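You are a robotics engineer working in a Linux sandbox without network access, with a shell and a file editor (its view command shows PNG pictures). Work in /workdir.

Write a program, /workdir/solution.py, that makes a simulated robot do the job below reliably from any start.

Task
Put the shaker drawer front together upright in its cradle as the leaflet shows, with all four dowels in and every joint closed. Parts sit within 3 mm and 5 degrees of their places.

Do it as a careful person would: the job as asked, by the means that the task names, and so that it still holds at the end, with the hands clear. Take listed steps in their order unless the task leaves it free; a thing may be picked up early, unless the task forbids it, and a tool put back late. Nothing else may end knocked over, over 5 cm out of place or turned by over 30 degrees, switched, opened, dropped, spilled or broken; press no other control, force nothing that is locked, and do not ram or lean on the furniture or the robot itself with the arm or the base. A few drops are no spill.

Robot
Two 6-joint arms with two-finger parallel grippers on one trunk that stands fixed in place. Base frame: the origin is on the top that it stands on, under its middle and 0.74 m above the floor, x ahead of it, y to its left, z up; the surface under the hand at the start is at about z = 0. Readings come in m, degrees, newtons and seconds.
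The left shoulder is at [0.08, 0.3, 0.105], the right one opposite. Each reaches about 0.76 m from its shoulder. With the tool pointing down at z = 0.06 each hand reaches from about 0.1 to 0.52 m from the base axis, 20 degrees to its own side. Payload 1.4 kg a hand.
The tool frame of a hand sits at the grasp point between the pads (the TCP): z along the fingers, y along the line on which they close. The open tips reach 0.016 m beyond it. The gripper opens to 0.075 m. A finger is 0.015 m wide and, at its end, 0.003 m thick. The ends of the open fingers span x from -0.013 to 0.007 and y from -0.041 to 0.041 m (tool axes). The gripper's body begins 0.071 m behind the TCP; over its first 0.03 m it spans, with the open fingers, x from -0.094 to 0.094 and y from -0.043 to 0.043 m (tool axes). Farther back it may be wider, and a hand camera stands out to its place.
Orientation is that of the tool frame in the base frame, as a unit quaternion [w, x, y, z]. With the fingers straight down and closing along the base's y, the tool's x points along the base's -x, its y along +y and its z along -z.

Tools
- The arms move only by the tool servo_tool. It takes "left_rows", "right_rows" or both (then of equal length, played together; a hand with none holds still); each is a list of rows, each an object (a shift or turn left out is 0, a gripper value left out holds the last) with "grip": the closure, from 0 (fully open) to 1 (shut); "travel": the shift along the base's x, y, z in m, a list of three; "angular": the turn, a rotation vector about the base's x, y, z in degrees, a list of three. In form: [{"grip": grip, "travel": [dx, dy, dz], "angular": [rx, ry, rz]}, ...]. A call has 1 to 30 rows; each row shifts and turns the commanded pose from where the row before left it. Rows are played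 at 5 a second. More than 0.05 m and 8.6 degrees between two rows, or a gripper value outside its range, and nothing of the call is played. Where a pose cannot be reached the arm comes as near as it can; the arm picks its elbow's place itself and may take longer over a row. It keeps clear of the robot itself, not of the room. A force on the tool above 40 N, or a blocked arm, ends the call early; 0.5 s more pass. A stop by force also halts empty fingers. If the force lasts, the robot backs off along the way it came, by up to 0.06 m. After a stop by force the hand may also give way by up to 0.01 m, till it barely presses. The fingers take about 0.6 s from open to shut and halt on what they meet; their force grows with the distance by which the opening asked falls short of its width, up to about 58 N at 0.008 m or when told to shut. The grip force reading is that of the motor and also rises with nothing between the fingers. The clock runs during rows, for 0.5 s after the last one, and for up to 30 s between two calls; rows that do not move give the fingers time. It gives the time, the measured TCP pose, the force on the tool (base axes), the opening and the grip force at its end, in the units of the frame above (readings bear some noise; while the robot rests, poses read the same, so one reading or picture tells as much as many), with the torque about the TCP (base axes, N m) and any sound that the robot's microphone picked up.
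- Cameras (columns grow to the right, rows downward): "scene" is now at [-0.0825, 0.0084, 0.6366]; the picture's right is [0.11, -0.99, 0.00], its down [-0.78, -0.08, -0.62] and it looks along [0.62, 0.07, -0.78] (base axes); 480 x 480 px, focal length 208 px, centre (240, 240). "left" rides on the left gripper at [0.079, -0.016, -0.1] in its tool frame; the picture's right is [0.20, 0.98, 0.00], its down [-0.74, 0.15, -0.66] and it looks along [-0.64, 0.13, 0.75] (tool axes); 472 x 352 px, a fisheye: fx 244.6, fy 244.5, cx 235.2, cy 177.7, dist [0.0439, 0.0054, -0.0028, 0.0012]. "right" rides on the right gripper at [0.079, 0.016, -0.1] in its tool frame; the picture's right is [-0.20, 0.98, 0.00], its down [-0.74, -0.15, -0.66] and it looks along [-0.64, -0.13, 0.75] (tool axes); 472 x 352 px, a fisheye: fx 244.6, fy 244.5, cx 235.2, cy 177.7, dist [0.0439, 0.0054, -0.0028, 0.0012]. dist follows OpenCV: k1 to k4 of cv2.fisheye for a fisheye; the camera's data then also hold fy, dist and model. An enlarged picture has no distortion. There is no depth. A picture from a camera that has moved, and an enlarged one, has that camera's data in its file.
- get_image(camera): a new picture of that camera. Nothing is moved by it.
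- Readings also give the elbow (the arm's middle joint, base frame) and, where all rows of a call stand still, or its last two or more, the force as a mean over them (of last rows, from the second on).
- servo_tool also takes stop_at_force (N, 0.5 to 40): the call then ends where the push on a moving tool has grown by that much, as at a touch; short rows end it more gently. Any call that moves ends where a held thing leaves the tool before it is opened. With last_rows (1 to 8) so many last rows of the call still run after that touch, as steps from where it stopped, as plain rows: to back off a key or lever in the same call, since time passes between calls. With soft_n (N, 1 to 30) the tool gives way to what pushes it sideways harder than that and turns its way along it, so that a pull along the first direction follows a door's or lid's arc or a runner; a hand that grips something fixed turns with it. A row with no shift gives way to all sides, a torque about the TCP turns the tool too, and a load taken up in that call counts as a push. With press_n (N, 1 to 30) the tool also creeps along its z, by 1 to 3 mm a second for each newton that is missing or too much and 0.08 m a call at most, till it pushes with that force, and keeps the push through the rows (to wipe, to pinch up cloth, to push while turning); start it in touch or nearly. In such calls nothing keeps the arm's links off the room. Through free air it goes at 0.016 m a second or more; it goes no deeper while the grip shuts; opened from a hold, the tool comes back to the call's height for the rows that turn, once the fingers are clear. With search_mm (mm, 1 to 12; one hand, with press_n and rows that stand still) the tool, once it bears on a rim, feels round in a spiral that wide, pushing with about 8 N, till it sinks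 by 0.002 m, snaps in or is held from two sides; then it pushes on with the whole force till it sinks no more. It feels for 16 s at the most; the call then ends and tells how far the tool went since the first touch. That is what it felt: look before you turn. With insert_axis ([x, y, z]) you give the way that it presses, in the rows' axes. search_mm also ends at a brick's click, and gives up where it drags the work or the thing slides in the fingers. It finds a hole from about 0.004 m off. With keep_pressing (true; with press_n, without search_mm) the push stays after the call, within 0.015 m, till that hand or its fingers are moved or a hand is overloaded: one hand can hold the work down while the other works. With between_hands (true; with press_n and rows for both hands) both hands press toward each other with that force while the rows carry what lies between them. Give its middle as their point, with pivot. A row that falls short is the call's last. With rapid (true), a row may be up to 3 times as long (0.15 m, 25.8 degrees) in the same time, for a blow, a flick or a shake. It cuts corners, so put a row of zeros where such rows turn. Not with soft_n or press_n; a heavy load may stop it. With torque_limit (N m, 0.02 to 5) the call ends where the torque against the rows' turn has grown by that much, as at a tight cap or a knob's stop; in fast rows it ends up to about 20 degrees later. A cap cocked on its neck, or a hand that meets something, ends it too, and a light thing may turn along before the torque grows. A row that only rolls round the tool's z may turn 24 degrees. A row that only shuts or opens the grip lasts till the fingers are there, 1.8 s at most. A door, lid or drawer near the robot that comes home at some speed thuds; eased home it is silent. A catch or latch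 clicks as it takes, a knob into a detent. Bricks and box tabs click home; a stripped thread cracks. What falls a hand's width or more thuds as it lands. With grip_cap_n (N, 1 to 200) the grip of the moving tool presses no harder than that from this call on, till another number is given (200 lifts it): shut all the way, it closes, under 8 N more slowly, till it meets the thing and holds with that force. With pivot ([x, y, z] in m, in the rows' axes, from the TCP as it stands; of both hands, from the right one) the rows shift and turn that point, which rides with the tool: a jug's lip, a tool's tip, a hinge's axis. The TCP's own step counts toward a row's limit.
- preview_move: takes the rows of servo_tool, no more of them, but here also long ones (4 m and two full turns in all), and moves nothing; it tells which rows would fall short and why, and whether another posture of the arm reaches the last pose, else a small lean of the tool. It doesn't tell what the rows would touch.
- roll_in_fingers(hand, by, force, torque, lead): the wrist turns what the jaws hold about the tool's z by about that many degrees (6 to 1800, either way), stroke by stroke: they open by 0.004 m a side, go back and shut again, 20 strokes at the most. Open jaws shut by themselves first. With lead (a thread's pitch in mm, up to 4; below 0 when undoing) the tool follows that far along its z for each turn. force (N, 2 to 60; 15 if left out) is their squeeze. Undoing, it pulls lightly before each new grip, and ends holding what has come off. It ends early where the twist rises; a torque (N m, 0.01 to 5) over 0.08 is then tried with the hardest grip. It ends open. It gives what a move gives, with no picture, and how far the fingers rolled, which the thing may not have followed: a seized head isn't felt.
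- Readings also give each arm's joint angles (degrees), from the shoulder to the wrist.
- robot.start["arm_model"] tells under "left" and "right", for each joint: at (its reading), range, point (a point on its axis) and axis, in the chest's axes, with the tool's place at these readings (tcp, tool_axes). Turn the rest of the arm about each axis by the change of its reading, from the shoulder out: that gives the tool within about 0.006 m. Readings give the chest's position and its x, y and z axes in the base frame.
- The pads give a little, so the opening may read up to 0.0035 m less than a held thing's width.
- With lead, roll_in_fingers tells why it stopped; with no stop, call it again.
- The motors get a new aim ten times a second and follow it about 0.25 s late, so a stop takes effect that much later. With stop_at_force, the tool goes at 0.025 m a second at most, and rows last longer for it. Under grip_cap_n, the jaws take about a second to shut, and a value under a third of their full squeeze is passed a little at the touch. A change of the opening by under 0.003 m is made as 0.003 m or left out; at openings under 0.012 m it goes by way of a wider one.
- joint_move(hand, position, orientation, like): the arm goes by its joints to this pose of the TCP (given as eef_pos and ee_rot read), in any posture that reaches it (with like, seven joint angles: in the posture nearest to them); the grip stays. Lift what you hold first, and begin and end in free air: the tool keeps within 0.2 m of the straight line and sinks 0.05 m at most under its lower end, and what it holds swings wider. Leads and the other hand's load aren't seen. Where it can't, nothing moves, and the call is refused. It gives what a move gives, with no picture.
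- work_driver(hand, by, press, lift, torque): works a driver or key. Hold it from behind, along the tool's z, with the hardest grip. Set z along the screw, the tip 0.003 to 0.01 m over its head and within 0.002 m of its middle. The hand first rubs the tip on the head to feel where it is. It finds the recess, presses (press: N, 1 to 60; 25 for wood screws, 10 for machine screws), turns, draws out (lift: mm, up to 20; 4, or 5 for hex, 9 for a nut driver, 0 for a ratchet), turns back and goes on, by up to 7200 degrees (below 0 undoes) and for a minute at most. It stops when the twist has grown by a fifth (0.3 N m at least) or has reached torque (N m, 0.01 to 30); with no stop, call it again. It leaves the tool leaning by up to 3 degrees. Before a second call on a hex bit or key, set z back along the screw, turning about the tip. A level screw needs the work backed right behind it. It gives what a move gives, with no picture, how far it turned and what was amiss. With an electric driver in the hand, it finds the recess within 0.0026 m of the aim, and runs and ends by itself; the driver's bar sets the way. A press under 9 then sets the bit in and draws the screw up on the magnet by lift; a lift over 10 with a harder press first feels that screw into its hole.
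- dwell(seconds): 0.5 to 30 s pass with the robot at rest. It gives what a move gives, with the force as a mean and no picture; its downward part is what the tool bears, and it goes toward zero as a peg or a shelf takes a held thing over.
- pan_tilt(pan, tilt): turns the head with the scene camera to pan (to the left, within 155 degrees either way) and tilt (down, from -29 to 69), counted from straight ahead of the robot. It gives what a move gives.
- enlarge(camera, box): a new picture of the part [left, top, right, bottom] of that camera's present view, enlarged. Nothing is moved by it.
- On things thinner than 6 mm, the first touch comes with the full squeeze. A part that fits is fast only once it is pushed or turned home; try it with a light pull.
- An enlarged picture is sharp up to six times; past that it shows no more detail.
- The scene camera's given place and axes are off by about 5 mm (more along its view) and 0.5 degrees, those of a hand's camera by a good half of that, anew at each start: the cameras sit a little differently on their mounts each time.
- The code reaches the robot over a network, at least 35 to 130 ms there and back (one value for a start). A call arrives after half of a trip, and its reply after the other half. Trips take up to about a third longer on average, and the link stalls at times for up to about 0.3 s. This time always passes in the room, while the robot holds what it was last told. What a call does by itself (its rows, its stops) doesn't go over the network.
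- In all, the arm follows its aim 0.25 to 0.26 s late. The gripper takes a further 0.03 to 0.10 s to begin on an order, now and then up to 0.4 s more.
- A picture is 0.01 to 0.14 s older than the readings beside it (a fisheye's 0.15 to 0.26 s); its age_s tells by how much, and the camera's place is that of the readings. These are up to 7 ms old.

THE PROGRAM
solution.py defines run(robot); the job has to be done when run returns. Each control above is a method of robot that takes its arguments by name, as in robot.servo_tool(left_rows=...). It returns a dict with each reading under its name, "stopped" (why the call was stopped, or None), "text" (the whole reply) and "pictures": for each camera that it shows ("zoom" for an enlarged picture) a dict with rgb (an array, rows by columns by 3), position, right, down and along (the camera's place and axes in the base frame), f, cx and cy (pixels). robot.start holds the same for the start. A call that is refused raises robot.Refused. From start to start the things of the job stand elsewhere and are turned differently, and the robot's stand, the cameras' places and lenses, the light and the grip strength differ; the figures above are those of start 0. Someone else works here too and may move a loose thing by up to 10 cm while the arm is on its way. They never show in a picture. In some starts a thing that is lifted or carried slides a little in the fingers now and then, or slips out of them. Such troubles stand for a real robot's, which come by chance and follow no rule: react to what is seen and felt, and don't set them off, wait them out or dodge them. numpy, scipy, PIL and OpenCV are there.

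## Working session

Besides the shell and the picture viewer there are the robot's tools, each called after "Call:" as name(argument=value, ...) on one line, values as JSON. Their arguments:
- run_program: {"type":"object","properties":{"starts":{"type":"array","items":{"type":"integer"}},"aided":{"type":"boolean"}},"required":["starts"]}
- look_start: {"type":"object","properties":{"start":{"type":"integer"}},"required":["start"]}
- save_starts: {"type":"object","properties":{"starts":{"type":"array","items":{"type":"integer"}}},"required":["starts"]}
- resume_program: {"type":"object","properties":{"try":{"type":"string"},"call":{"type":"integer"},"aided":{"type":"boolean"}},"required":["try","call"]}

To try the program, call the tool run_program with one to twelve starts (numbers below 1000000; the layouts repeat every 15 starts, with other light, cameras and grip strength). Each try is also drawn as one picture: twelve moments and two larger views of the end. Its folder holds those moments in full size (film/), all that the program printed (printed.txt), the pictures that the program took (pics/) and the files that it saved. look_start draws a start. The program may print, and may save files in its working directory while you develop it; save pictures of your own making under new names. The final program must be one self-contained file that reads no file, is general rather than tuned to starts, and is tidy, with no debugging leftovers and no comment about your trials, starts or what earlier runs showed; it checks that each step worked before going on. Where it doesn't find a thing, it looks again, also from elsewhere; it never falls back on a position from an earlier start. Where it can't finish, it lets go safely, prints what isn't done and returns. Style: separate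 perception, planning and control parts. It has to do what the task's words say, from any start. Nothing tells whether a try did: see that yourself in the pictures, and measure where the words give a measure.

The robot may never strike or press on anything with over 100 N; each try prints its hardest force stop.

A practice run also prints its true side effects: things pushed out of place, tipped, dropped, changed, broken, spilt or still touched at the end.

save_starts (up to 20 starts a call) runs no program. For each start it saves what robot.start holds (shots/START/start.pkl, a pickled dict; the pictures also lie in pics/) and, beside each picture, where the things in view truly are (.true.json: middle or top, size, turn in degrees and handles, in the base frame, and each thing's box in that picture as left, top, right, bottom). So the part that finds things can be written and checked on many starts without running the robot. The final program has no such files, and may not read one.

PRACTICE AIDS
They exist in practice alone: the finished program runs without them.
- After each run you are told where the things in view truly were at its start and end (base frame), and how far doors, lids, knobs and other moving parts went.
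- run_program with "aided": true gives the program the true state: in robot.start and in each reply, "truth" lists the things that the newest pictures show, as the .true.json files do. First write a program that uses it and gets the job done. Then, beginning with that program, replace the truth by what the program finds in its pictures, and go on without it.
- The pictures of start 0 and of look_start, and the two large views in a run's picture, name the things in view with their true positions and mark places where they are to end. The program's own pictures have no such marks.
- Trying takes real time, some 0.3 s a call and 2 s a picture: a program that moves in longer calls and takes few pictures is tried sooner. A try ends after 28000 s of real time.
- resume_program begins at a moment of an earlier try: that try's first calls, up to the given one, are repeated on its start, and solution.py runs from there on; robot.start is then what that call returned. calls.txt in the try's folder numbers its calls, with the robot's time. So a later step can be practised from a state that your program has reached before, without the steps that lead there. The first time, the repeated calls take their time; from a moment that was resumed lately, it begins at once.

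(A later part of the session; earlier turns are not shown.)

```bash
cd /workdir && cat src/f_plans.py src/f2_planner.py
```

```text
from e_space import *
# ======================================================================================
# Planning: the places of the parts
# ======================================================================================

LOOSE_FIT, TIGHT_FIT = (3.0, 7.0, 12.0, 18.0), (13.0, 19.0, 26.0, 33.0)  # the pushes to try, in N


def about_point(point, T):
    return pose(None, point) @ T @ pose(None, -point)


class Gate:
    """A place where a part on its way down has to enter what takes it, from no more than `play` mm off.

    `aims` lists each slot whose part takes it (None for the cradle) with the x and z of the mouth, in mm.
    The part gets there `height` mm above its seat, `aside` mm along x and tilted by `tilt` degrees about y.
    With a `pivot`, it comes down by turning about a point that many mm along x from the mouth."""

    def __init__(self, aims, height, play, aside=0.0, tilt=0.0, pivot=math.inf, depth=5.0):
        self.takers = [slot for slot, _, _ in aims]
        self.points = np.array([(x, 0, CRADLE_FLOOR + z) for _, x, z in aims]) * MM
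        self.height, self.play, self.aside, self.depth = height * MM, play * MM, aside * MM, depth * MM
        self.tilt, self.pivot = tilt * DEG, pivot * MM

    def offset(self, above):
        """What takes the part from its seat to where its tips are this high over the mouths, in the cradle's axes."""
        tilted = about_point(self.points[0], turn(y=self.tilt + above / self.pivot))
        return shift(z=above) @ tilted @ shift(self.aside, 0, self.height)

    def mouths(self, cradle):
        """Where the mouths truly are."""
        return np.array([transform(slot.assembly() if slot else cradle.T, point)
                         for slot, point in zip(self.takers, self.points)])

    def axes(self, cradle, bed):
        """The cradle's axes, moved in the level to fit the true mouths and the bottom rail `bed`."""
        found = transform(inverse(cradle.T), self.mouths(cradle))
        span = found[-1] - found[0] if len(found) > 1 else (inverse(cradle.T) @ bed.assembly())[:3, 0]
        return cradle.T @ flat_pose(*found.mean(0)[:2], math.atan2(span[1], span[0])) @ shift(*-self.points.mean(0)[:2])


class Slot:
    """The place of one part, in the cradle's axes, and the gates through which it has to be aimed on its way.

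    The part is clear of everything `clear` mm above the first gate. The last gate, or else `footing`,
    tells where its seat truly is."""

    def __init__(self, name, shape, x, z, gates, clear=0.0, pushes=LOOSE_FIT, attitude=np.eye(4), footing=None):
        self.name, self.shape, self.gates, self.clear, self.pushes = name, shape, gates, clear * MM, pushes
        self.footing = footing or gates[-1]
        self.nominal = shift(x * MM, 0, (CRADLE_FLOOR + z) * MM) @ attitude
        self.part, self.is_done = None, False

    def assembly(self):
        """The cradle's axes as the part that sits here carries them."""
        return self.part.T @ inverse(self.nominal)


def panel_gates(e, muntin, stile):
    """A panel goes in one corner at a time: first into the muntin's groove, then into the stile's."""
    return [Gate([(muntin, e * 11, 140)], 99, 0.6, aside=e * 1.5, tilt=-e * 7.5, depth=7),
            Gate([(stile, e * 149, 140)], 99, 0.6, tilt=-e * 3.0, pivot=-e * 137)]


def assembly_steps():
    """The slots in the order of the leaflet."""
    names = {-1: "first", 1: "second"}
    bed = Slot("bottom rail", RAIL, 0, 25, [Gate([(None, e * 180, 22) for e in SIDES], 22, 2.5)])
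    lower = {e: Slot(f"{names[e]} lower dowel", DOWEL, e * 165, 50, [Gate([(bed, e * 165, 50)], 19, 1.5)], 0, TIGHT_FIT)
             for e in SIDES}
    stiles = {e: Slot(f"{names[e]} stile", STILE, e * 165, 95, [Gate([(lower[e], e * 165, 69)], 19, 1.5)], 8,
                      attitude=HALF_Z if e > 0 else np.eye(4)) for e in SIDES}
    muntin = Slot("muntin", MUNTIN, 0, 95, [Gate([(bed, 0, 50)], 8, 1.2)])
    panels = [Slot(f"{names[e]} panel", PANEL, e * 80, 94.05, panel_gates(e, muntin, stiles[e]), 8,
                   footing=Gate([(bed, e * 80, 50)], 9, 0.6)) for e in SIDES]
    upper = {e: Slot(f"{names[e]} upper dowel", DOWEL, e * 165, 140, [Gate([(stiles[e], e * 165, 140)], 19, 1.5)], 8,
                     TIGHT_FIT) for e in SIDES}
    top = Slot("top rail", RAIL, 0, 165, [Gate([(upper[e], e * 165, 159) for e in SIDES], 19, 1.5)], attitude=HALF_X)
    return [bed, *lower.values(), *stiles.values(), muntin, *panels, *upper.values(), top]


# ======================================================================================
# Planning: grasps
# ======================================================================================

FLIPS = np.array([np.eye(4), HALF_X, HALF_Y, HALF_Z])
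SYMMETRIES = {RAIL: FLIPS[[0, 3]], STILE: FLIPS[:2], MUNTIN: FLIPS, PANEL: FLIPS,
              DOWEL: np.array([turn(z=a * DEG) @ flip for flip in FLIPS[:2] for a in range(0, 360, 10)])}
FULL_OPENING = 75 * MM
FINGER_ROOM = 16 * MM  # by which the fingers open wider than what they take
PICK_LIFT = 26 * MM
BACK_OFF = 70 * MM  # of a hand from a part that the other hand holds
STIFFNESS = np.array([80.0, 80.0, 80.0, 10.0, 10.0, 10.0])  # of the joints, in N m a radian


class Grasp:
    """A pose of the tool on a part, the width that it holds, and how unwelcome it is."""

    def __init__(self, T, width, cost=0.0):
        self.T, self.width, self.cost = T, width, cost

    def on(self, flip):
        """The same grasp on the part turned over in a way that leaves it looking the same."""
        return Grasp(flip @ self.T, self.width, self.cost)


def pinches(attitude, points, width, tilts, set_back=(0,), cost=0.0):
    """Grasps from above that close along y, at points (x, z) of the part turned into this attitude."""
    return [Grasp(attitude @ shift(x * MM, 0, z * MM) @ turn(y=math.pi - tilt * DEG) @ shift(z=-back * MM), width * MM,
                  cost + (x / 60) ** 2 + min(((tilt - 15) / 30) ** 2, 2.0 + (tilt - 15) / 60) + 0.4 * back)
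            for (x, z), tilt, back in itertools.product(points, range(*tilts, 5), set_back)]


def grasps_of(shape):
    quarter, upright = turn(z=math.pi / 2), np.eye(4)
    along_rail = range(-100, 101, 20)
    if shape is RAIL:
        grasps = [g for flip in FLIPS[:2] for g in pinches(flip, [(x, 6) for x in along_rail], 19, (-20, 70))]
        grasps += [g for e in SIDES for g in pinches(turn(x=e * math.pi / 2), [(x, 4) for x in along_rail[1::2]], 50,
                                                     (-10, 45), cost=3.0)]
    elif shape is STILE:
        grasps = [g for flip in FLIPS[[0, 3]] for g in pinches(flip @ quarter, [(0, 30)], 50, (-20, 135), (0, 4))
                  + pinches(flip, [(0, 30)], 19, (-20, 135), cost=0.5)]
    elif shape is MUNTIN:
        grasps = (pinches(quarter, [(0, 30)], 40, (-20, 135), (0, 4))
                  + pinches(upright, [(0, 30)], 19, (-20, 135), cost=0.5))
    elif shape is PANEL:
        grasps = pinches(upright, list(itertools.product(range(-56, 57, 14), (42, 30, 18, 6))), 5.8, (-30, 115))
    else:
        grasps = pinches(upright, [(0, 15.5)], 9.5, (-20, 135), (0, 7))
    centres, radii = tool_spheres(0.0, np.array([0.079, 0.0, -0.1]))
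    behind = radii > 0.01
    gaps = Obstacles([Body("part", shape, Frame(np.eye(4)))]).gaps(
        placed(np.array([g.T for g in grasps]), centres[behind]), radii[behind])
    return [grasp for grasp, gap in zip(grasps, gaps) if gap > 4 * MM]


GRASPS = {shape: grasps_of(shape) for shape in SYMMETRIES}


def strain(margins, gaps=NOTICED):
    """How unwelcome postures are that come this near to the joints' limits and to other things."""
    cost = (np.maximum(14 * DEG - margins, 0) / (6 * DEG)) ** 2 + (np.maximum(12 * MM - gaps, 0) / (8 * MM)) ** 2
    return np.where((margins > 2 * DEG) & (gaps > 1 * MM), cost, np.inf)


def reach_costs(chain, camera, obstacles, shape, poses, grasps):
    """For each grasp: the least strain of holding the part in all these poses, and the turn of the part, among
    those that leave it looking the same, for which that holds. Without obstacles, only the joints count."""
    flips = SYMMETRIES[shape]
    q = chain.solve(np.array(poses)[:, None, None] @ flips[:, None] @ np.array([grasp.T for grasp in grasps]))
    margins = chain.margin(q).min(0)
    gaps, widths = np.full(margins.shape, NOTICED), np.array([grasp.width for grasp in grasps])
    for width in set(widths) if obstacles else ():
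        chosen = (margins > 2 * DEG) & (widths == width)
        if chosen.any():
            space = Space(chain, tool_spheres(width + FINGER_ROOM, camera), obstacles)
            gaps[chosen] = np.min([space.clearance(postures[chosen]) for postures in q], axis=0)
    costs = strain(margins, gaps) + 0.1 * (q[0, ..., 4] ** 2 + q[0, ..., 5] ** 2)
    return costs.min(0), flips[costs.argmin(0)]


def eased(chain, T, room=0.5 * DEG):
    """The tool pose T, leaned out from the shoulder as far as the joints need it."""
    out = unit((T[:3, 3] - chain.base) * [1, 1, 0])
    poses = np.array([about_point(T[:3, 3], pose(rotation(np.cross(out, UP) * a * DEG))) @ T for a in range(0, 60, 2)])
    return poses[np.argmax(np.minimum(chain.margin(chain.solve(poses)), room))]
from f_plans import *
# ======================================================================================
# Planning: which arm takes which part how
# ======================================================================================

HAND_OVER = 2.5  # the costs of these detours, in the terms of `strain`
STOPPING_SHORT = 2.5
SLIDING = 2.0
SHORT = 45 * MM  # how far above its seat a part that is guided may be let go
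SLIDE_LIMITS = (38 * MM, 23 * DEG)  # how far from its own place a holder may be left
MEETING_SPACE = np.array([[0.12, -0.12, 0.16], [0.36, 0.12, 0.36]])


class Planner:
    """Weighs the ways in which the two arms can get a part from where it is to its slot."""

    def __init__(self, world, arms, bed, fixtures):
        self.world, self.arms, self.bed, self.fixtures = world, arms, bed, fixtures

    def other(self, arm):
        return self.arms[1 - self.arms.index(arm)]

    def obstacles(self, arm, without=(), other_arm=True):
        bodies = [thing for thing in self.world.things() if thing is not arm.held and thing not in without]
        other = self.other(arm)
        bodies += other.bodies() + [Body("camera", STALK, other.tool)] if other_arm else other.bodies()[-1:]
        return Obstacles(bodies + self.fixtures, self.world.table)

    def space(self, arm, without=()):
        return Space(arm.chain, arm.spheres(), self.obstacles(arm, without))

    def seat(self, slot):
        self.world.things()
        return slot.footing.axes(self.world.cradle, self.bed) @ slot.nominal

    def at_gate(self, slot, gate, above):
        """The pose of a part whose tips are this high over the mouths of a gate."""
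        self.world.things()
        axes = gate.axes(self.world.cradle, self.bed)
        rise = np.mean(gate.mouths(self.world.cradle)[:, 2] - transform(axes, gate.points)[:, 2])
        return shift(z=rise) @ axes @ gate.offset(above) @ slot.nominal

    def holding_costs(self, arm, shape, poses, grasps, without=()):
        obstacles = self.obstacles(arm, without, False)
        return reach_costs(arm.chain, arm.camera.relative[:3, 3], obstacles, shape, poses, grasps)

    def pick_costs(self, arm, part, grasps):
        return self.holding_costs(arm, part.shape, [part.T, shift(z=PICK_LIFT) @ part.T], grasps, [part])

    def place_costs(self, arm, slot, grasps):
        first, last = slot.gates[0], slot.gates[-1]
        way_in = [self.at_gate(slot, first, slot.clear + 6 * MM), self.at_gate(slot, last, 0.0)]
        carried_parts = [other.held for other in self.arms]
        costs, flips = self.holding_costs(arm, slot.shape, [self.seat(slot)] + way_in, grasps, carried_parts)
        if last.height > 2 * SHORT:
            short, short_flips = self.holding_costs(arm, slot.shape, [shift(z=SHORT) @ self.seat(slot)] + way_in, grasps,
                                                    carried_parts)
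            is_better = short + STOPPING_SHORT < costs
            costs[is_better], flips[is_better] = short[is_better] + STOPPING_SHORT, short_flips[is_better]
        return costs + [grasp.cost for grasp in grasps], flips

    def prospects(self, slot):
        """For each arm: the cost of placing with each grasp, and that of doing so after handing over."""
        direct = {arm: self.place_costs(arm, slot, GRASPS[slot.shape])[0] for arm in self.arms}
        return {arm: (direct[arm], HAND_OVER + min(direct[self.other(arm)].min(), HAND_OVER + direct[arm].min()))
                for arm in self.arms}

    @staticmethod
    def onward(prospect, grasps):
        direct, detour = prospect
        return np.minimum(direct, detour + 0.3 * np.array([grasp.cost for grasp in grasps]))

    def loose_parts(self, shape):
        return [part for part in self.world.parts if part.shape is shape and part.slot is None and part.frame]

    def pick(self, slot, prospects):
        """The cost, the arm, the part and the grasp of the best way to begin; None if there is none."""
        grasps, options = GRASPS[slot.shape], []
        for arm, part in itertools.product(self.arms, self.loose_parts(slot.shape)):
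            costs, flips = self.pick_costs(arm, part, grasps)
            costs += self.onward(prospects[arm], grasps)
            best = costs.argmin()
            if np.isfinite(costs[best]):
                options.append((costs[best], arm, part, grasps[best].on(flips[best])))
        return min(options, key=lambda option: option[0], default=None)

    def repick(self, part, goal, without=()):
        """The arm and the grasp for moving a part from where it stands to a pose nearby; None if there is none."""
        grasps, options = GRASPS[part.shape], []
        poses = [part.T, goal, shift(z=PICK_LIFT / 2) @ part.T]
        for arm in self.arms:
            costs, flips = self.holding_costs(arm, part.shape, poses, grasps, [part, *without])
            costs += [grasp.cost for grasp in grasps]
            best = costs.argmin()
            if np.isfinite(costs[best]):
                options.append((costs[best], arm, grasps[best].on(flips[best])))
        return min(options, key=lambda option: option[0])[1:] if options else None

    def better_place(self, holder, home, prospects):
        """Where near its `home` a holder lets its parts be taken best, one for each of the prospects.

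        None if no place is worth the sliding."""
        parts = self.world.contents(holder)
        grasps = GRASPS[parts[0].shape]
        onward = [{arm: self.onward(prospect[arm], grasps) for arm in self.arms} for prospect in prospects]

        def cost_at(T):
            costs = np.full((len(parts), len(onward)), 30.0)
            for (row, part), arm in itertools.product(enumerate(parts), self.arms):
                at = T @ part.frame.relative
                picking = reach_costs(arm.chain, None, None, part.shape, [at, shift(z=PICK_LIFT) @ at], grasps)[0]
                costs[row] = np.minimum(costs[row], [(picking + rest[arm]).min() for rest in onward])
            return min(costs[order, range(len(order))].sum() for order in itertools.permutations(range(len(parts))))

        reach, swing = SLIDE_LIMITS
        others = Obstacles([thing for thing in self.world.things() if thing is not holder and thing not in parts]
                           + [arm.bodies()[-1] for arm in self.arms])
        rim, options = holder.shape.skin(0.015), [(cost_at(holder.T) - SLIDING, None)]
        shifts = [(0, 0)] + [share * reach * np.array([math.cos(a), math.sin(a)])
                             for share in (0.5, 1.0) for a in np.arange(0, 360, 30) * DEG]
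        for (x, y), yaw in itertools.product(shifts, np.linspace(-swing, swing, 7)):
            T = shift(x, y) @ home @ turn(z=yaw)
            gaps = others.gaps(placed(np.array([blend(holder.T, T, share) for share in (0, 0.5, 1)]), rim), 0.0)
            if gaps[1:].min() > min(gaps[0], 12 * MM):
                options.append((cost_at(T) + 0.4 * (math.hypot(x, y) / reach) ** 2 + 0.4 * (yaw / swing) ** 2, T))
        return min(options, key=lambda option: option[0])[1]

    def meeting(self, giver, costs):
        """A posture in which the giver can hand its part over, and the grasp, cheap by `costs`, to take it with."""
        taker, part, random = self.other(giver), giver.held, np.random.default_rng(0)
        options = self._second_grasps(giver, costs, random)
        poses = np.tile(np.eye(4), (20000, 1, 1))
        poses[:, :3, :3] = Rotation.random(len(poses), random_state=0).as_matrix()
        poses[:, :3, 3] = random.uniform(*MEETING_SPACE, (len(poses), 3))
        poses = poses @ inverse(part.frame.relative)
        backs = np.array([shift(z=-back) for back in (0, BACK_OFF, 1.5 * BACK_OFF)])
        giving = giver.chain.solve(poses @ backs[:2, None])
        chosen = np.flatnonzero(giver.chain.margin(giving).min(0) > 10 * DEG)
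        chosen = chosen[Space(giver.chain, giver.spheres(), self.obstacles(giver, (), False)).clearance(giving[0, chosen])
                        > 30 * MM]
        if not options or not len(chosen):
            return None
        giving, poses = giving[:, chosen], poses[chosen]
        targets = (poses @ part.frame.relative)[:, None] @ np.array([grasp.T for grasp in options])
        taking = taker.chain.solve(targets @ backs[:, None, None])
        total = (strain(taker.chain.margin(taking).min(0)) + [grasp.cost for grasp in options]
                 + (strain(giver.chain.margin(giving).min(0)) + poses[:, 2, 2] + 5 * poses[:, 2, 3])[:, None]
                 + targets[..., 2, 2])
        bodies = [thing for thing in self.world.things() if thing is not part] + self.fixtures + giver.bodies()[-1:]
        spheres = tool_spheres(FULL_OPENING, taker.camera.relative[:3, 3])
        for row, column in zip(*np.unravel_index(np.argsort(total, axis=None)[:300], total.shape)):
            obstacles = Obstacles(bodies + link_bodies(giver.chain, giving[0, row]), self.world.table)
            if np.isfinite(total[row, column]) and Space(taker.chain, spheres, obstacles).clearance(
                    taking[:, row, column]).min() > 25 * MM:
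                return giving[0, row], options[column]
        return None

    def _second_grasps(self, giver, costs, random):
        """Grasps, with their costs, for which the giver's fingers leave room."""
        part, here = giver.held, Frame(np.eye(4))
        grasps = [Grasp(flip @ grasp.T, grasp.width, cost) for cost, grasp in zip(costs, GRASPS[part.shape])
                  if cost < costs.min() + 6 for flip in SYMMETRIES[part.shape]]
        grasps = [grasps[i] for i in random.permutation(len(grasps))[:1200]]
        if not grasps:
            return []
        gripper = Obstacles(gripper_bodies(here, giver.opening + FINGER_ROOM, np.eye(4)) + [Body("camera", STALK, here)])
        centres, radii = tool_spheres(grasps[0].width + FINGER_ROOM, self.other(giver).camera.relative[:3, 3])
        poses = part.frame.relative @ np.array([grasp.T for grasp in grasps])
        apart = [poses] + [moved for back in (BACK_OFF / 2, BACK_OFF) for moved in (poses @ shift(z=-back), shift(z=back) @ poses)]
        gaps = np.min([gripper.gaps(placed(moved, centres), radii) for moved in apart], axis=0)
        for grasp, crowding in zip(grasps, strain(np.inf, gaps / 2)):
            grasp.cost += crowding
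        return sorted((grasp for grasp in grasps if np.isfinite(grasp.cost)), key=lambda grasp: grasp.cost)[:60]
```

```bash
cd /workdir && cat src/g_arms.py src/h_eyes.py
```

```text
from f2_planner import *
# ======================================================================================
# Control: the arms
# ======================================================================================


class Setback(Exception):
    """A step did not go as planned and has to be taken up again."""


class Stopped(Setback):
    """The robot ended a move early."""


def read_pose(reply, hand):
    w, x, y, z = reply[hand + "_ee_rot"]
    return pose(Rotation.from_quat([x, y, z, w]).as_matrix(), reply[hand + "_eef_pos"])


class Arm:
    """One arm: its readings, the pose that it was last told, where it truly is and what it holds."""

    def __init__(self, robot, hand):
        start = robot.start
        self.robot, self.hand, self.held, self.lead = robot, hand, None, np.zeros(6)
        nominal = Chain(start["arm_model"][hand], np.array(start["chest position"]))
        self.aim = read_pose(start, hand)
        self.tool = ToolPlacement(nominal, nominal.solve(self.aim))
        self.lens = Picture(start["pictures"][hand])
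        self.camera = Placement(inverse(self.aim) @ self.lens.given, spread(2.8, 0.3), spread(0.01, 0.003), self.tool)
        self.lens.frame = self.camera
        self._absorb(start)

    @property
    def chain(self):
        return self.tool.chain

    @property
    def T(self):
        return self.tool.predict()

    def posture(self):
        return self.tool.q + self.tool.joint_errors(self.tool.q)

    def _absorb(self, reply):
        self.read = read_pose(reply, self.hand)
        self.tool.moved_to(self.tool.nominal.solve(self.read))
        self.opening, self.force = reply[self.hand + "_grip_width"], np.array(reply[self.hand + "_force"])

    def bodies(self):
        """The arm as bodies; the first two are its fingers."""
        self.tool.predict()
        foot = Body("foot", ARM_FOOT, Frame(pose(None, self.chain.base * [1, 1, 0])))
        return gripper_bodies(self.tool, self.opening, np.eye(4)) + link_bodies(self.chain, self.posture()) + [foot]

    def spheres(self):
        """Spheres that cover the gripper and its load, in the tool's axes."""
        centres, radii = tool_spheres(self.opening, self.camera.relative[:3, 3])
        if self.held is None:
            return centres, radii
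        load = transform(self.held.frame.relative, self.held.shape.skin(0.015))
        return np.vstack([centres, load]), np.r_[radii, np.full(len(load), 1 * MM)]

    def play(self, aims, grip=None, still_rows=3):
        """Tells the arm these poses, in the terms of its readings, one a row, and lets it come to rest."""
        aims = list(aims) + [aims[-1]] * still_rows
        for first in range(0, len(aims), 30):
            rows = []
            for aim in aims[first:first + 30]:
                rows.append({"travel": (aim[:3, 3] - self.aim[:3, 3]).tolist(),
                             "angular": np.degrees(rotation_vector(aim[:3, :3] @ self.aim[:3, :3].T)).tolist()})
                if grip is not None:
                    rows[-1]["grip"] = grip
                self.aim = aim
            reply = self.robot.servo_tool(**{self.hand + "_rows": rows})
            self._absorb(reply)
            if reply["stopped"]:
                self.aim, self.tool.push = self.read, 0.0
                raise Stopped(f"the {self.hand} arm was stopped: {reply['stopped']}")

    def told(self):
        return self.tool.nominal.solve(self.aim)

    def follow(self, route, pace=1.0):
        """Runs through joint readings, evenly and with a gentle start and end."""
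        nominal = self.tool.nominal
        q = np.vstack([joint_line(a, b, 1 * DEG) for a, b in zip([self.told(), *route], route)])
        poses = nominal.forward(q)
        turns = np.linalg.norm(rotation_vector(poses[:-1, :3, :3].transpose(0, 2, 1) @ poses[1:, :3, :3]), axis=1)
        shifts = np.linalg.norm(np.diff(poses[:, :3, 3], axis=0), axis=1)
        joints = np.abs(np.diff(q, axis=0)).max(1)
        lengths = np.r_[0, np.cumsum(np.maximum.reduce([shifts / 0.035, turns / (6.5 * DEG), joints / (7 * DEG)]))]
        count = math.ceil(lengths[-1] / pace) + 2
        speeds = np.minimum(np.minimum(np.arange(count), np.arange(count)[::-1]) + 1.0, 3.0)
        stations = np.cumsum(speeds) / speeds.sum() * lengths[-1]
        self.play(nominal.forward(np.stack([np.interp(stations, lengths, joint) for joint in q.T], 1)))

    def readings_at(self, T):
        return self.tool.readings_for(self.chain.solve(T))

    def glide(self, T, pace=0.3):
        """Moves the tool along a straight line, with the command as far ahead of the joints as it is now."""
        start, lead = self.T, self.told() - self.tool.q
        count = 1 + int(np.linalg.norm(T[:3, 3] - start[:3, 3]) / (10 * MM))
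        poses = [eased(self.chain, blend(start, T, k / count)) for k in range(1, count + 1)]
        self.follow([self.readings_at(between) + lead for between in poses], pace)

    def withdraw(self, way, pace=0.2):
        """Shifts the tool by this much, and makes up for what the joints' friction has held back."""
        goal = pose(None, way) @ self.T
        for _ in range(3):
            if (goal[:3, 3] - self.T[:3, 3]) @ unit(way) > 4 * MM:
                self.glide(goal, pace)

    def misses(self, T, points):
        """How far points, given in the tool's axes, are from where they are with the tool at T."""
        return transform(self.T, points) - transform(T, points)

    def steer(self, T, points=np.zeros((1, 3)), tolerance=0.3 * MM, tries=6):
        """Urges the joints through their friction until the points stand as they do with the tool at T.

        Small errors of height and lean are left alone, as undoing them would turn the friction round."""
        for attempt in range(tries + 1):
            misses, pivot = self.misses(T, points), transform(self.T, points.mean(0))
            step, twist = -misses.mean(0), rotation_vector(T[:3, :3] @ self.T[:3, :3].T)
            step[2] *= abs(step[2]) > 1.5 * MM
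            twist[:2] *= np.linalg.norm(twist[:2]) > 0.6 * DEG
            miss = np.linalg.norm(misses[:, :2], axis=1).max()
            if attempt == tries or (miss < tolerance and not step[2] and not twist[:2].any()):
                self.lead = self.told() - self.tool.q
                return
            self.glide(pose(rotation(twist), pivot + step) @ pose(None, -pivot) @ self.T)

    def pushing(self, T, force, point=(0.0, 0.0, 0.0)):
        """How far each joint is to be told beyond its place for a point of the tool to push with a force."""
        return self.chain.force_torques(self.readings_at(T), force, point) / STIFFNESS

    def bear_down(self, poses, force, pace=0.25):
        """Goes through the tool poses with the lead that it had in free air, pushing down with this force, in N."""
        self.tool.loosen(abs(force - self.tool.push) / 10)
        self.tool.push = force
        with contextlib.suppress(Stopped):
            self.follow([self.readings_at(T) + self.lead + self.pushing(T, -force * UP) for T in poses], pace)

    def rock(self, T, points, force):
        """Keeps up the push at T while two points of the tool are pushed to and fro, out of step with each other."""
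        steady = self.readings_at(T) + self.lead + self.pushing(T, -self.tool.push * UP)
        beats = np.arange(27)[:, None]
        swell = np.minimum(1.0, np.minimum(beats + 1, beats[::-1]) / 5)
        q = steady + swell * sum(np.sin(2 * math.pi * beats / period) * self.pushing(T, force, point)
                                 for point, period in zip(points, (9, 13)))
        with contextlib.suppress(Stopped):
            self.play(self.tool.nominal.forward(q))

    def open_to(self, width):
        self.play([self.aim], 1 - min(width / FULL_OPENING, 1.0))

    def shut(self):
        self.play([self.aim], 1.0, 4)

    def grasp(self, known):
        """How the part is held now, at the cost of the most similar of the known grasps."""
        T = inverse(self.held.frame.relative)
        differences = SYMMETRIES[self.held.shape][:, None] @ np.array([grasp.T for grasp in known]) - T
        nearest = np.linalg.norm(differences * [1, 1, 1, 30], axis=(2, 3)).min(0).argmin()
        return Grasp(T, known[nearest].width, known[nearest].cost)

    def take(self, part):
        part.ride_on(self)
        self.held = part
        self.tool.loosen(0.7)
from g_arms import *
# ======================================================================================
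# Control: taking pictures and bringing what is known up to date
# ======================================================================================

RESTING = {LEAFLET: (LEANING, (-140 * DEG, -40 * DEG)), RAIL: (shift(z=0.025), (-math.pi, 0.0))}
FOUND = 0.3  # the least merit of a search result that is followed up


class Eyes:
    """The three cameras."""

    def __init__(self, robot, world, arms):
        self.robot, self.world, self.arms = robot, world, arms
        self.lens = Picture(robot.start["pictures"]["scene"])
        self.pan_tilt = robot.start["head pan, tilt"]
        self.head = Placement(self.lens.given, spread((5, 5, 8), 0.5), spread(0.03, 0.003))
        self.lens.frame = self.head
        self.pole = Body("pole", POLE, Frame(shift(-0.1)))

    def robot_bodies(self):
        return [body for arm in self.arms for body in arm.bodies()]

    def _enlarged(self, camera, box):
        return self.robot.enlarge(camera=camera, box=[int(v) for v in box])["pictures"]["zoom"]

    def close_up(self, camera, lens, points):
        """An enlarged picture around the points, or None if they are out of view."""
        pixels = lens.project(points)
        if not lens.contains(pixels).any():
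            return None
        low, high = np.maximum(pixels.min(0), 0), np.minimum(pixels.max(0), (lens.width, lens.height))
        half = int(np.clip((high - low).max() / 2, 40, 110))
        middle = np.clip((low + high) / 2, half, np.array([lens.width, lens.height]) - half).astype(int)
        return Picture(self._enlarged(camera, np.r_[middle - half, middle + half]), lens.frame)

    def overview(self):
        """A sharp picture of the whole table from the head."""
        wide = self.robot.get_image(camera="scene")["pictures"]["scene"]
        lens = Picture(wide)
        self.head.relative = lens.given @ inverse(self.lens.given) @ self.head.relative
        self.head.predict()
        self.lens, lens.frame = lens, self.head
        size = lens.width // 3
        top = np.clip(lens.project(np.array([0.7, 0.0, 0.15]))[1] - 10, 0, size)
        tiles = [self._enlarged("scene", (x, y, x + size, y + size)) for y in (top, top + size) for x in (0, size, 2 * size)]
        return Picture(mosaic(wide, tiles, 3), self.head)

    def survey(self):
        """Finds every thing that is not where it was believed to be."""
        world, picture = self.world, self.overview()
        table = TableMap(picture)
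        if world.table is None:
            world.set_table(table.table)
        for thing in world.things():
            table.explain(thing.shape, thing.T)
        fresh = []
        for thing in [world.leaflet, world.cradle] + world.parts[:2] + world.holders:
            if thing.frame is None and self._search(table, thing):
                fresh.append(thing)
        sighting = Sighting(world, self.robot_bodies(), [picture])
        sighting.fit([thing for thing in sighting.things if thing.support is None], (20, 14, 9, 6))
        sighting.fit(sighting.things, (4, 3, 2))
        for holder in world.holders:
            if holder in fresh:
                sighting.search_near(holder)
        sighting.fit(sighting.things, (4, 3, 2))
        sighting.settle()
        for part in world.parts:
            if part in fresh or part.support in fresh:
                self.tell_groove(sighting, part)

    def _search(self, table, thing):
        attitude, yaws = RESTING.get(thing.shape, (np.eye(4), (-math.pi, 0.0)))
        contents = [(shape, at) for _, shape, at in CONTENTS.get(thing.shape, [])]
        T, merit = table.find(thing.shape, attitude, [c for c in contents if c[0] is not DOWEL], yaws)
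        if merit < FOUND:
            return False
        thing.stand(T)
        for part, (_, at) in zip(self.world.contents(thing), contents):
            part.rest_in(thing, at)
        for body in [thing] + self.world.contents(thing):
            table.explain(body.shape, body.T)
        return True

    @staticmethod
    def tell_groove(sighting, part):
        """Checks on which side of a part its groove is. Tells whether that is not the side believed so far."""
        poses = [part.frame.predict() @ flip for flip in LOOK_ALIKES.get(part.shape, ())]
        return bool(poses) and sighting.try_poses(part, poses, spread(0.5, 0.5), 12, (2, 2))

    def look(self, arm, spots=(), radius=0.03, from_head=True):
        """Measures the hand, its load and the things in its view; the spots get enlarged pictures."""
        wide = Picture(self.robot.get_image(camera=arm.hand)["pictures"][arm.hand], arm.camera)
        sighting = Sighting(self.world, self.robot_bodies(), [wide])
        still = [thing for thing in sighting.things if thing is not arm.held]
        is_mount_unsure = arm.held is None and np.diag(arm.camera.covariance)[:3].min() > (1 * MM) ** 2
        fingers = [body for body in sighting.scene if body.name == "finger" and body.frame is arm.tool and is_mount_unsure]
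        self._line_up(arm, sighting, still)
        sighting.fit(still + fingers, (14, 9, 6, 4, 3))
        for spot in spots:
            around = spot + radius * np.vstack([np.eye(3), -np.eye(3)])
            load = transform(arm.held.T, arm.held.shape.corners) if arm.held else around
            views = [(arm.hand, arm.lens, around),
                     ("scene", self.lens, np.vstack([around, load[np.linalg.norm(load - spot, axis=1) < 0.19]]))]
            sighting.pictures += filter(None, [self.close_up(*view) for view in views[:1 + from_head]])
        if len(sighting.pictures) > 1:
            sighting.fit(still + fingers, (6, 4))
        if arm.held:
            before = arm.held.frame.relative
            if sighting.search_near(arm.held):
                print("slid", step_between(before, arm.held.frame.relative) / np.repeat([MM, DEG], 3))
        sighting.fit(sighting.things + fingers, (4, 3, 2))
        sighting.settle(fingers)
        return sighting

    @staticmethod
    def _line_up(arm, sighting, still):
        """Turns the tool, with all that rides on it, so that the still things lie roughly right in its picture."""
        wide = sighting.pictures[0]
        middle, offset = best_shift(wide, [thing for thing in still if shows(wide, thing)], sighting.scene, 44)
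        seen, expected = wide.rays(np.array([middle + offset, middle]))
        eye = arm.camera.T[:3, 3]
        arm.tool.T = pose(None, eye) @ pose(rotation(np.cross(seen, expected))) @ pose(None, -eye) @ arm.tool.T
        for frame in [arm.camera] + ([arm.held.frame] if arm.held else []):
            frame.ride()
```

```bash
cd /workdir && cat src/i_job.py; cat dev/harness.py dev/sol_main.py dev/feas5.py
```

```text
from h_eyes import *
# ======================================================================================
# Control: taking, carrying and letting go
# ======================================================================================

BERTH = 25 * MM


class Hands:
    """The moves that are the same for every part."""

    def __init__(self, world, arms, eyes, planner):
        self.world, self.arms, self.eyes, self.planner = world, arms, eyes, planner

    def raise_arms(self):
        for arm in self.arms:
            halfway = (arm.tool.q + PARKED) / 2
            arm.follow([np.r_[arm.tool.q[0], halfway[1:]], PARKED])

    def travel(self, arm, posture):
        route = PathFinder(self.planner.space(arm), arm.posture(), posture, BERTH).find()
        if route is None:
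            raise Setback(f"there is no free way for the {arm.hand} arm")
        arm.follow([arm.tool.readings_for(q) for q in route[1:]])

    def park(self, arm):
        if np.abs(arm.posture() - PARKED).max() > 8 * DEG:
            self.travel(arm, PARKED)

    def go_near(self, arm, T, ways, room=4 * DEG):
        """Takes the tool to the pose T shifted by the first of these ways for which the arm has room."""
        postures = arm.chain.solve(np.array([eased(arm.chain, pose(None, way) @ T, room) for way in ways]))
        fitness = np.minimum(arm.chain.margin(postures) / (2 * DEG), self.planner.space(arm).clearance(postures) / (8 * MM))
        self.travel(arm, postures[np.argmax(np.minimum(fitness, 1.0))])

    def depth_in(self, arm, part, T, way):
        """How far the tool has to go along a way from T until its fingers are off the part."""
        centres, radii = tool_spheres(0.0, arm.camera.relative[:3, 3])
        backs = np.arange(15, 125, 5) * MM
        gaps = Obstacles([part]).gaps(transform(T, centres) + backs[:, None, None] * way, radii)
        return backs[min(np.argmax(np.r_[gaps > 3 * MM, True]), len(backs) - 1)]

    def grip(self, arm, part, grasp, way=UP):
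        """Closes the fingers on a part, coming in against `way` and looking twice on the way."""
        def target(back=0.0):
            self.world.things()
            return pose(None, back * way) @ part.T @ grasp.T

        depth = self.depth_in(arm, part, target(), way)
        arm.open_to(grasp.width + 2 * FINGER_ROOM)
        self.go_near(arm, target(), (depth + np.arange(65, 0, -15) * MM)[:, None] * way)
        self.eyes.look(arm)
        if self.planner.space(arm, [part]).clearance(arm.chain.solve(target()[None]))[0] < 5 * MM:
            arm.open_to(grasp.width + FINGER_ROOM)
        arm.glide(target(depth + 8 * MM))
        sighting = self.eyes.look(arm, [target()[:3, 3]], from_head=False)
        print("groove", self.eyes.tell_groove(sighting, part), "depth", depth)
        arm.glide(target(18 * MM))
        for back in (10, 4, 0):
            arm.steer(target(back * MM), tolerance=0.8 * MM, tries=1 if back else 3)
        arm.shut()
        print("shut", arm.opening, arm.force)

    def let_go(self, arm, part, way=UP):
        """Opens the fingers, and draws them off the part."""
        arm.open_to(arm.opening + FINGER_ROOM)
        arm.held = None
        arm.tool.loosen(0.7)
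        arm.withdraw((self.depth_in(arm, part, arm.T, way) + 10 * MM) * way)

    def pick(self, arm, part, grasp):
        self.park(self.planner.other(arm))
        self.grip(arm, part, grasp)
        arm.take(part)
        arm.withdraw((PICK_LIFT + 4 * MM) * UP)
        self.eyes.look(arm)

    def hand_over(self, giver, costs):
        """Passes the part to the other arm, which takes it with a grasp that is cheap by `costs`."""
        taker, part = self.planner.other(giver), giver.held
        self.park(taker)
        meeting = self.planner.meeting(giver, costs)
        if meeting is None:
            raise Setback(f"there is no way to hand the {part.name} over")
        posture, grasp = meeting
        self.travel(giver, posture)
        self.eyes.look(giver)
        mark("offered")
        self.grip(taker, part, grasp, -(part.T @ grasp.T)[:3, 2])
        taker.take(part)
        self.let_go(giver, part, -giver.T[:3, 2])
        self.park(giver)
        self.eyes.look(taker)

    def slide(self, holder, T):
        """Slides a holder over the table, with one of its parts as a handle."""
        for part in self.world.contents(holder):
            option = self.planner.repick(part, T @ part.frame.relative, [holder, *self.world.contents(holder)])
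            if option:
                arm, grasp = option
                self.park(self.planner.other(arm))
                self.grip(arm, part, grasp)
                handle = inverse(arm.T) @ holder.T
                for pace in (0.15, 0.1):
                    arm.glide(T @ inverse(handle), pace)
                at = arm.T @ handle
                holder.frame.move_to(flat_pose(*at[:2, 3], heading(at)))
                self.world.things()
                self.let_go(arm, part)
                self.eyes.look(arm)
                return


# ======================================================================================
# Control: fitting a part
# ======================================================================================

HOVER = 3 * MM  # over a mouth, while the part is aimed
ENTERED = -2.5 * MM
SEATED = 1.2 * MM
HOPS = 30


class Fitting:
    """Puts the part that an arm holds into its slot."""

    def __init__(self, job, arm, slot):
        self.world, self.eyes, self.planner = job.world, job.eyes, job.planner
        self.arm, self.slot, self.part = arm, slot, arm.held

    def tool_at(self, T):
        return T @ inverse(self.part.frame.relative)

    def tips(self, gate):
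        """The points of the part that go into the mouths of a gate."""
        return transform(inverse(gate.offset(0.0) @ self.slot.nominal), gate.points)

    def offsets(self, gate):
        """How far the tips are from the mouths, in the cradle's axes."""
        goal, tips = self.planner.at_gate(self.slot, gate, 0.0), self.tips(gate)
        return (transform(self.part.T, tips) - transform(goal, tips)) @ self.world.cradle.T[:3, :3]

    def above(self, gate):
        return self.offsets(gate)[:, 2].max()

    def ends(self):
        """The two ends of the part, in its own axes."""
        return np.array([[e * self.part.shape.high[0] * 0.85, 0, 0] for e in SIDES])

    def heights(self):
        """How high the two ends of the part are above its seat."""
        seat = self.planner.seat(self.slot)
        return (transform(self.part.T, self.ends()) - transform(seat, self.ends()))[:, 2]

    def over_seat(self, height):
        return self.tool_at(shift(z=height) @ self.planner.seat(self.slot))

    def look(self, gate):
        self.eyes.look(self.arm, gate.mouths(self.world.cradle))
        self.say("look", gate)

    def say(self, tag, gate):
        print(tag, (self.offsets(gate) / MM).ravel(), "h", self.heights() / MM, "lean",
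              step_between(self.planner.seat(self.slot), self.part.T)[3:] / DEG, "F", self.arm.force)

    def steer(self, gate, above, aside, tries):
        T = pose(None, self.world.cradle.T[:3, :3] @ aside) @ self.planner.at_gate(self.slot, gate, above)
        self.arm.steer(self.tool_at(T), transform(self.part.frame.relative, self.tips(gate)), gate.play / 3, tries)
        self.say("steer", gate)

    def enter(self):
        """Gets the part through its gates. Where it comes down on a rim, it is lifted and aimed a little aside."""
        slot, misses = self.slot, dict.fromkeys(self.slot.gates, 0)
        self.arm.glide(self.tool_at(self.planner.at_gate(slot, slot.gates[0], slot.clear + 10 * MM)))
        self.look(slot.gates[0])
        for _ in range(HOPS):
            gate = next((gate for gate in slot.gates if self.above(gate) > ENTERED), None)
            if gate is None:
                return
            turned = misses[gate] * 137.5 * DEG
            spiral = 0.45 * math.sqrt(max(misses[gate] - 1, 0)) * np.array([0.6 * math.cos(turned), math.sin(turned), 0])
            print("hop", slot.gates.index(gate), misses[gate])
            self.hop(gate, gate.play * spiral)
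            misses[gate] += 1
        raise Setback(f"the {slot.name} does not go in")

    def hop(self, gate, aside):
        arm = self.arm
        if self.above(gate) < HOVER + 2 * MM:
            arm.bear_down([arm.T], 0.0)
            for _ in range(3):
                if self.above(gate) < HOVER + 3 * MM:
                    arm.glide(self.tool_at(self.planner.at_gate(self.slot, gate, HOVER + 6 * MM)), 0.15)
        for above in np.arange(self.above(gate) - (gate.pivot == math.inf) * 4 * MM, HOVER + 1 * MM, -4 * MM):
            self.steer(gate, above, aside, 1)
        for _ in range(3):
            self.steer(gate, HOVER, aside, 5)
            self.look(gate)
            if np.linalg.norm((self.offsets(gate) - aside)[:, :2], axis=1).max() < gate.play / 2:
                break
        for _ in range(2):
            way = self.planner.at_gate(self.slot, gate, -gate.depth) @ inverse(self.planner.at_gate(self.slot, gate, self.above(gate)))
            arm.glide(way @ arm.T, 0.05)
            self.say("down", gate)
            if self.above(gate) < 1 * MM - gate.depth:
                break
        if len(self.slot.gates) > 1 or self.above(gate) > ENTERED - 1 * MM:
            self.look(gate)

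    def lowest(self):
        """How near to its seat the hand can bring the part without meeting anything."""
        heights = np.arange(0, 2 * SHORT, 3 * MM)
        spheres = tool_spheres(self.arm.opening + FINGER_ROOM, self.arm.camera.relative[:3, 3])
        space = Space(self.arm.chain, spheres, self.planner.obstacles(self.arm))
        return heights[np.argmax(space.clearance(self.arm.chain.solve(np.array([self.over_seat(h) for h in heights]))) > 0)]

    def lower(self):
        """Lowers a part that has a long way to go in its grooves. Tells whether the hand can go all the way."""
        lowest = self.lowest() if self.heights().max() > 30 * MM else 0.0
        for _ in range(8):
            height = self.heights().max()
            if height < max(lowest + 6 * MM, 30 * MM):
                break
            self.arm.bear_down([self.over_seat(h) for h in np.linspace(height, max(height - 22 * MM, lowest), 4)[1:]], 1.0, 0.12)
            self.say("lower", self.slot.footing)
            self.look(self.slot.footing)
        return lowest == 0

    def drive_home(self):
        """Pushes harder and harder until the part is seated, and rocks it where it hangs on the lip of a groove."""
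        arm, footing = self.arm, self.slot.footing
        for force in self.slot.pushes:
            arm.bear_down([self.over_seat(0.0)], force)
            self.say(f"push {force}", footing)
            self.look(footing)
            if self.heights().max() > 4 * MM and self.part.shape in (PANEL, RAIL):
                feet = transform(self.part.frame.relative, self.ends()) - arm.T[2, :3] * self.part.shape.high[2]
                arm.rock(self.over_seat(0.0), feet, (1.0 + 0.25 * force) * self.world.cradle.T[:3, 1])
                self.say("rock", footing)
                self.look(footing)
            if self.heights().max() < (SEATED if self.slot.pushes is LOOSE_FIT else 0.0):
                break
        arm.bear_down([self.over_seat(self.heights().mean())], 1.0)
        self.say("eased", footing)


# ======================================================================================
# Control: the job
# ======================================================================================

class Job:
    def __init__(self, robot):
        self.world, self.slots = World(), assembly_steps()
        self.arms = [Arm(robot, hand) for hand in HANDS]
        self.eyes = Eyes(robot, self.world, self.arms)
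        self.planner = Planner(self.world, self.arms, self.slots[0], [self.eyes.pole])
        self.hands = Hands(self.world, self.arms, self.eyes, self.planner)

    def fetch(self, slot, prospects):
        if slot.shape is PANEL:
            self.bring_panels_near(slot, prospects)
        option = self.planner.pick(slot, prospects)
        if option is None:
            raise Setback(f"there is no part within reach for the {slot.name}")
        cost, arm, part, grasp = option
        print("==", slot.name, arm.hand, round(cost, 2), grasp.T[:3, 3] / MM, round(lean(grasp.T) / DEG), grasp.width)
        self.hands.pick(arm, part, grasp)
        mark("picked")

    def bring_panels_near(self, slot, prospects):
        holder = self.world.holders[1]
        later = [other for other in self.slots if other.shape is PANEL and other.part is None and other is not slot]
        if len(self.world.contents(holder)) == 1 + len(later):
            T = self.planner.better_place(holder, holder.home, [prospects] + [self.planner.prospects(s) for s in later])
            if T is not None:
                print("slide", step_between(holder.T, T) / np.repeat([MM, DEG], 3))
                self.hands.slide(holder, T)
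                print("slid", step_between(holder.home, holder.T) / np.repeat([MM, DEG], 3))
                mark("slid")

    def carrier(self):
        return next((arm for arm in self.arms if arm.held), None)

    def pass_on(self, slot, prospects):
        """Hands the part over until it is held in a way that is good for placing."""
        for _ in range(3):
            arm = self.carrier()
            part, taker = arm.held, self.planner.other(arm)
            costs, flips = self.planner.place_costs(arm, slot, [arm.grasp(GRASPS[part.shape])])
            print("as held", costs[0], "detour", prospects[arm][1])
            if costs[0] < prospects[arm][1] + 1.5:
                part.frame.redefine(inverse(flips[0]))
                return
            self.hands.hand_over(arm, self.planner.onward(prospects[taker], GRASPS[part.shape]))
            mark("handed")
        raise Setback(f"neither arm can place the {slot.name}")

    def place(self, slot):
        arm = self.carrier()
        fitting = Fitting(self, arm, slot)
        over = fitting.tool_at(self.planner.at_gate(slot, slot.gates[0], slot.clear))
        self.hands.go_near(arm, over, np.array([40, 25, 15, 8])[:, None] * MM * UP, 0.0)
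        self.eyes.look(arm, [slot.gates[0].mouths(self.world.cradle).mean(0)])
        mark("over")
        fitting.enter()
        mark("entered")
        self.finish(arm, slot, fitting)

    def finish(self, arm, slot, fitting):
        part, cradle = arm.held, self.world.cradle
        if fitting.lower():
            fitting.drive_home()
        part.rest_in(cradle, inverse(cradle.T) @ part.frame.predict())
        part.slot, slot.part = slot, part
        self.hands.let_go(arm, part)
        self.eyes.look(arm, slot.footing.mouths(cradle))
        print("left", step_between(cradle.T @ slot.nominal, part.T) / np.repeat([MM, DEG], 3))
        slot.is_done = True

    def do(self, slot):
        prospects = self.planner.prospects(slot)
        if self.carrier() is None:
            self.fetch(slot, prospects)
        self.pass_on(slot, prospects)
        self.place(slot)


def mark(name):
    pass
"""dev only: counts calls, saves states for resuming, draws the fits"""
import sys,os,io,json,pickle,time,glob,traceback,importlib
sys.path[:0]=['/workdir/dev','/workdir/src','/workdir']
import numpy as np, cv2
import i_job as J, d_world as W, a_geometry as A, h_eyes as E, g_arms as GA
from viz import draw
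from mont import mont
np.set_printoptions(precision=1,suppress=True,linewidth=200)
SHAPES={n:v for m in (A,J) for n,v in vars(m).items() if isinstance(v,A.Shape)}
NAMES={id(v):n for n,v in SHAPES.items()}
class Robot:
    def __init__(s,robot,n=0): s.r=robot; s.n=n; s.start=robot.start; s.Refused=getattr(robot,'Refused',Exception); s.log=[]; s.last=None; s.pics=0
    def __getattr__(s,name):
        if name.startswith('_'): raise AttributeError(name)
        def f(**kw):
            r=getattr(s.r,name)(**kw); s.n+=1; s.pics+=name in ('get_image','enlarge')
            s.log.append((s.n,name,kw,{k:v for k,v in r.items() if k!='pictures'}))
            if 'clock' in r: s.last=r
            if r.get('stopped'): print(f'  [{s.n}] STOP',r['stopped'])
            snd=[l for l in r.get('text','').split('\n') if 'sound' in l or 'heard' in l]
            if snd: print(f'  [{s.n}]',snd)
            return r
        return f
class P(pickle.Pickler):
    def persistent_id(s,o):
        if isinstance(o,Robot): return 'robot'
        if isinstance(o,A.Shape): return NAMES.get(id(o))
class U(pickle.Unpickler):
    def persistent_load(s,k): return s.robot if k=='robot' else SHAPES[k]
def dump(o,f):
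    with open(f,'wb') as h: P(h).dump(o)
def load(f,robot=None):
    u=U(open(f,'rb')); u.robot=robot; return u.load()
CUR={}
def mark(name):
    r=CUR['robot']; dump(CUR['job'],f'state_{r.n}.pkl'); print(f'@{r.n} {name}')
def install(robot,cfg):
    CUR['robot']=robot; J.mark=mark; os.makedirs('fits',exist_ok=True); CUR['cal']=[]
    acc=W.Sighting.accept; look=E.Eyes.look; os.makedirs('looks',exist_ok=True)
    def look2(self,arm,*a,**k):
        dump((CUR['job'],arm,a,k,CUR["robot"].pics),f'looks/{CUR["robot"].n:04d}.pkl'); return look(self,arm,*a,**k)
    if not cfg.get('replay'): E.Eyes.look=look2
    def accept(self):
        fit=self.last; s=''
        for fr in fit.frames:
            if isinstance(fr,W.ToolPlacement):
                d=A.step_between(fr.pose_at(fr.q),fr.T); s+=f' tool {np.linalg.norm(d[:3])*1000:.1f}mm {np.degrees(np.linalg.norm(d[3:])):.2f}°'
                CUR['cal'].append((CUR["robot"].n,fr.nominal.base[1]>0,fr.q.copy(),fr.T.copy(),fit.covariance(fr)))
        acc(self); s+=''.join(' ?'+t.name for t in self.things if t.is_doubted)
        bodies=list(dict.fromkeys(o.body for o in fit.outlines))
        s+=' | '+' '.join(f'{b.name[:3]}{"*" if isinstance(getattr(b,"support",0),GA.Arm) else ""}:{fit.support(b)[0]:.2f}/{fit.support(b)[1]}' for b in bodies if fit.support(b)[1]>8)
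        if cfg.get('verbose',1): print(f'  [{CUR["robot"].n}] fit'+s)
        ims=[draw(p,fit.outlines,1.5 if p.width<600 else 1,f'{CUR["robot"].n}') for p,_ in fit.views]
        mont(ims,f'fits/{CUR["robot"].n:04d}.jpg',min(len(ims),3))
    W.Sighting.accept=accept
def migrate(job):
    new=J.assembly_steps()
    for a,b in zip(job.slots,new):
        b.part,b.is_done=a.part,a.is_done
        if b.part: b.part.slot=b
    job.slots=new
    job.planner=J.Planner(job.world,job.arms,new[0],[job.eyes.pole]); job.hands=J.Hands(job.world,job.arms,job.eyes,job.planner)
    for t in job.world.things():
        if not hasattr(t,'home'): t.home=t.T
    for a in job.arms:
        if not hasattr(a,'lead'): a.lead=np.zeros(6)
    return job
def session(raw,body):
    cfg=json.load(open('/workdir/dev/cfg.json')); t=time.time()
    if cfg.get('resume') and raw.start.get('clock')!=0:
        n=int(cfg['resume'].split('_')[-1][:-4]); robot=Robot(raw,n); job=load(cfg['resume'],robot); fresh=False; migrate(job)
    else:
        robot=Robot(raw); job=J.Job(robot); fresh=True
    CUR['job']=job; install(robot,cfg)
    try: body(job,fresh,cfg)
    except Exception: print(traceback.format_exc()[-1200:])
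    finally:
        pickle.dump((robot.log,CUR['cal']),open('log.pkl','wb')); mark('end'); print(f'{time.time()-t:.0f} s real')
import sys; sys.path[:0]=['/workdir/dev','/workdir/src']
import harness as H
def body(job,fresh,cfg):
    if fresh:
        job.hands.raise_arms(); job.eyes.survey()
    for slot in job.slots[:cfg['upto']]:
        if not slot.is_done:
            H.mark(slot.name); job.do(slot)
def run(robot): H.session(robot,body)
import os; os.environ['OMP_NUM_THREADS']='1'; os.environ['OPENBLAS_NUM_THREADS']='1'
import harness as H, sys, time
from i_job import *
from feas3 import put, th
def nm(g): return f'(x{g.T[0,3]*1000:.0f} z{g.T[2,3]*1000:.0f} θ{th(g)})'
for S in sys.argv[1:]:
    job=H.migrate(H.load(f'jobs/{S}.pkl')); w=job.world; P=job.planner; t=time.time(); s=f'L{S}:'
    for k,slot in enumerate(job.slots):
        pr=P.prospects(slot)
        if slot.shape is PANEL:
            h=w.holders[1]; T=P.better_place(h,h.home,[pr]+([P.prospects(job.slots[7])] if k==6 else []))
            if T is not None:
                s+=f' SLIDE{np.round((T[:2,3]-h.T[:2,3])/MM)} {(heading(T)-heading(h.T))/DEG:.0f}°'
                s+=' '+''.join('ok' if P.repick(p,T@p.frame.relative,[h,*w.contents(h)]) else '-' for p in w.contents(h)); h.frame.move_to(T)
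        o=P.pick(slot,pr)
        if o is None: s+=f' | {slot.name} NONE'; put(job,slot,P.loose_parts(slot.shape)[0]); continue
        cost,arm,part,g=o; s+=f' | {arm.hand[0]}{cost:.1f}'
        q0=arm.tool.q; sup=(part.frame,part.support); part.ride_on(arm); part.frame.relative=inverse(g.T); arm.held=part; arm.opening=g.width
        for _ in range(3):
            c=P.place_costs(arm,slot,[arm.grasp(GRASPS[slot.shape])])[0][0]
            if c<pr[arm][1]+1.5: break
            tk=P.other(arm); t1=time.time(); m=P.meeting(arm,P.onward(pr[tk],GRASPS[slot.shape]))
            if m is None: s+=' NOMEET'; break
            p=(arm.chain.forward(m[0])@part.frame.relative)[:3,3]
            s+=f' →{tk.hand[0]}@{np.round(p/MM).astype(int)}'; arm.held=None; arm.opening=0.075; arm=tk; g=m[1]; part.ride_on(arm); part.frame.relative=inverse(g.T); arm.held=part; arm.opening=g.width
        if slot.shape is PANEL or c>4: s+=f' {c:.1f}{nm(g)}'
        arm.held=None; arm.opening=0.075; put(job,slot,part)
    print(s,f'{time.time()-t:.0f}s',flush=True)
```

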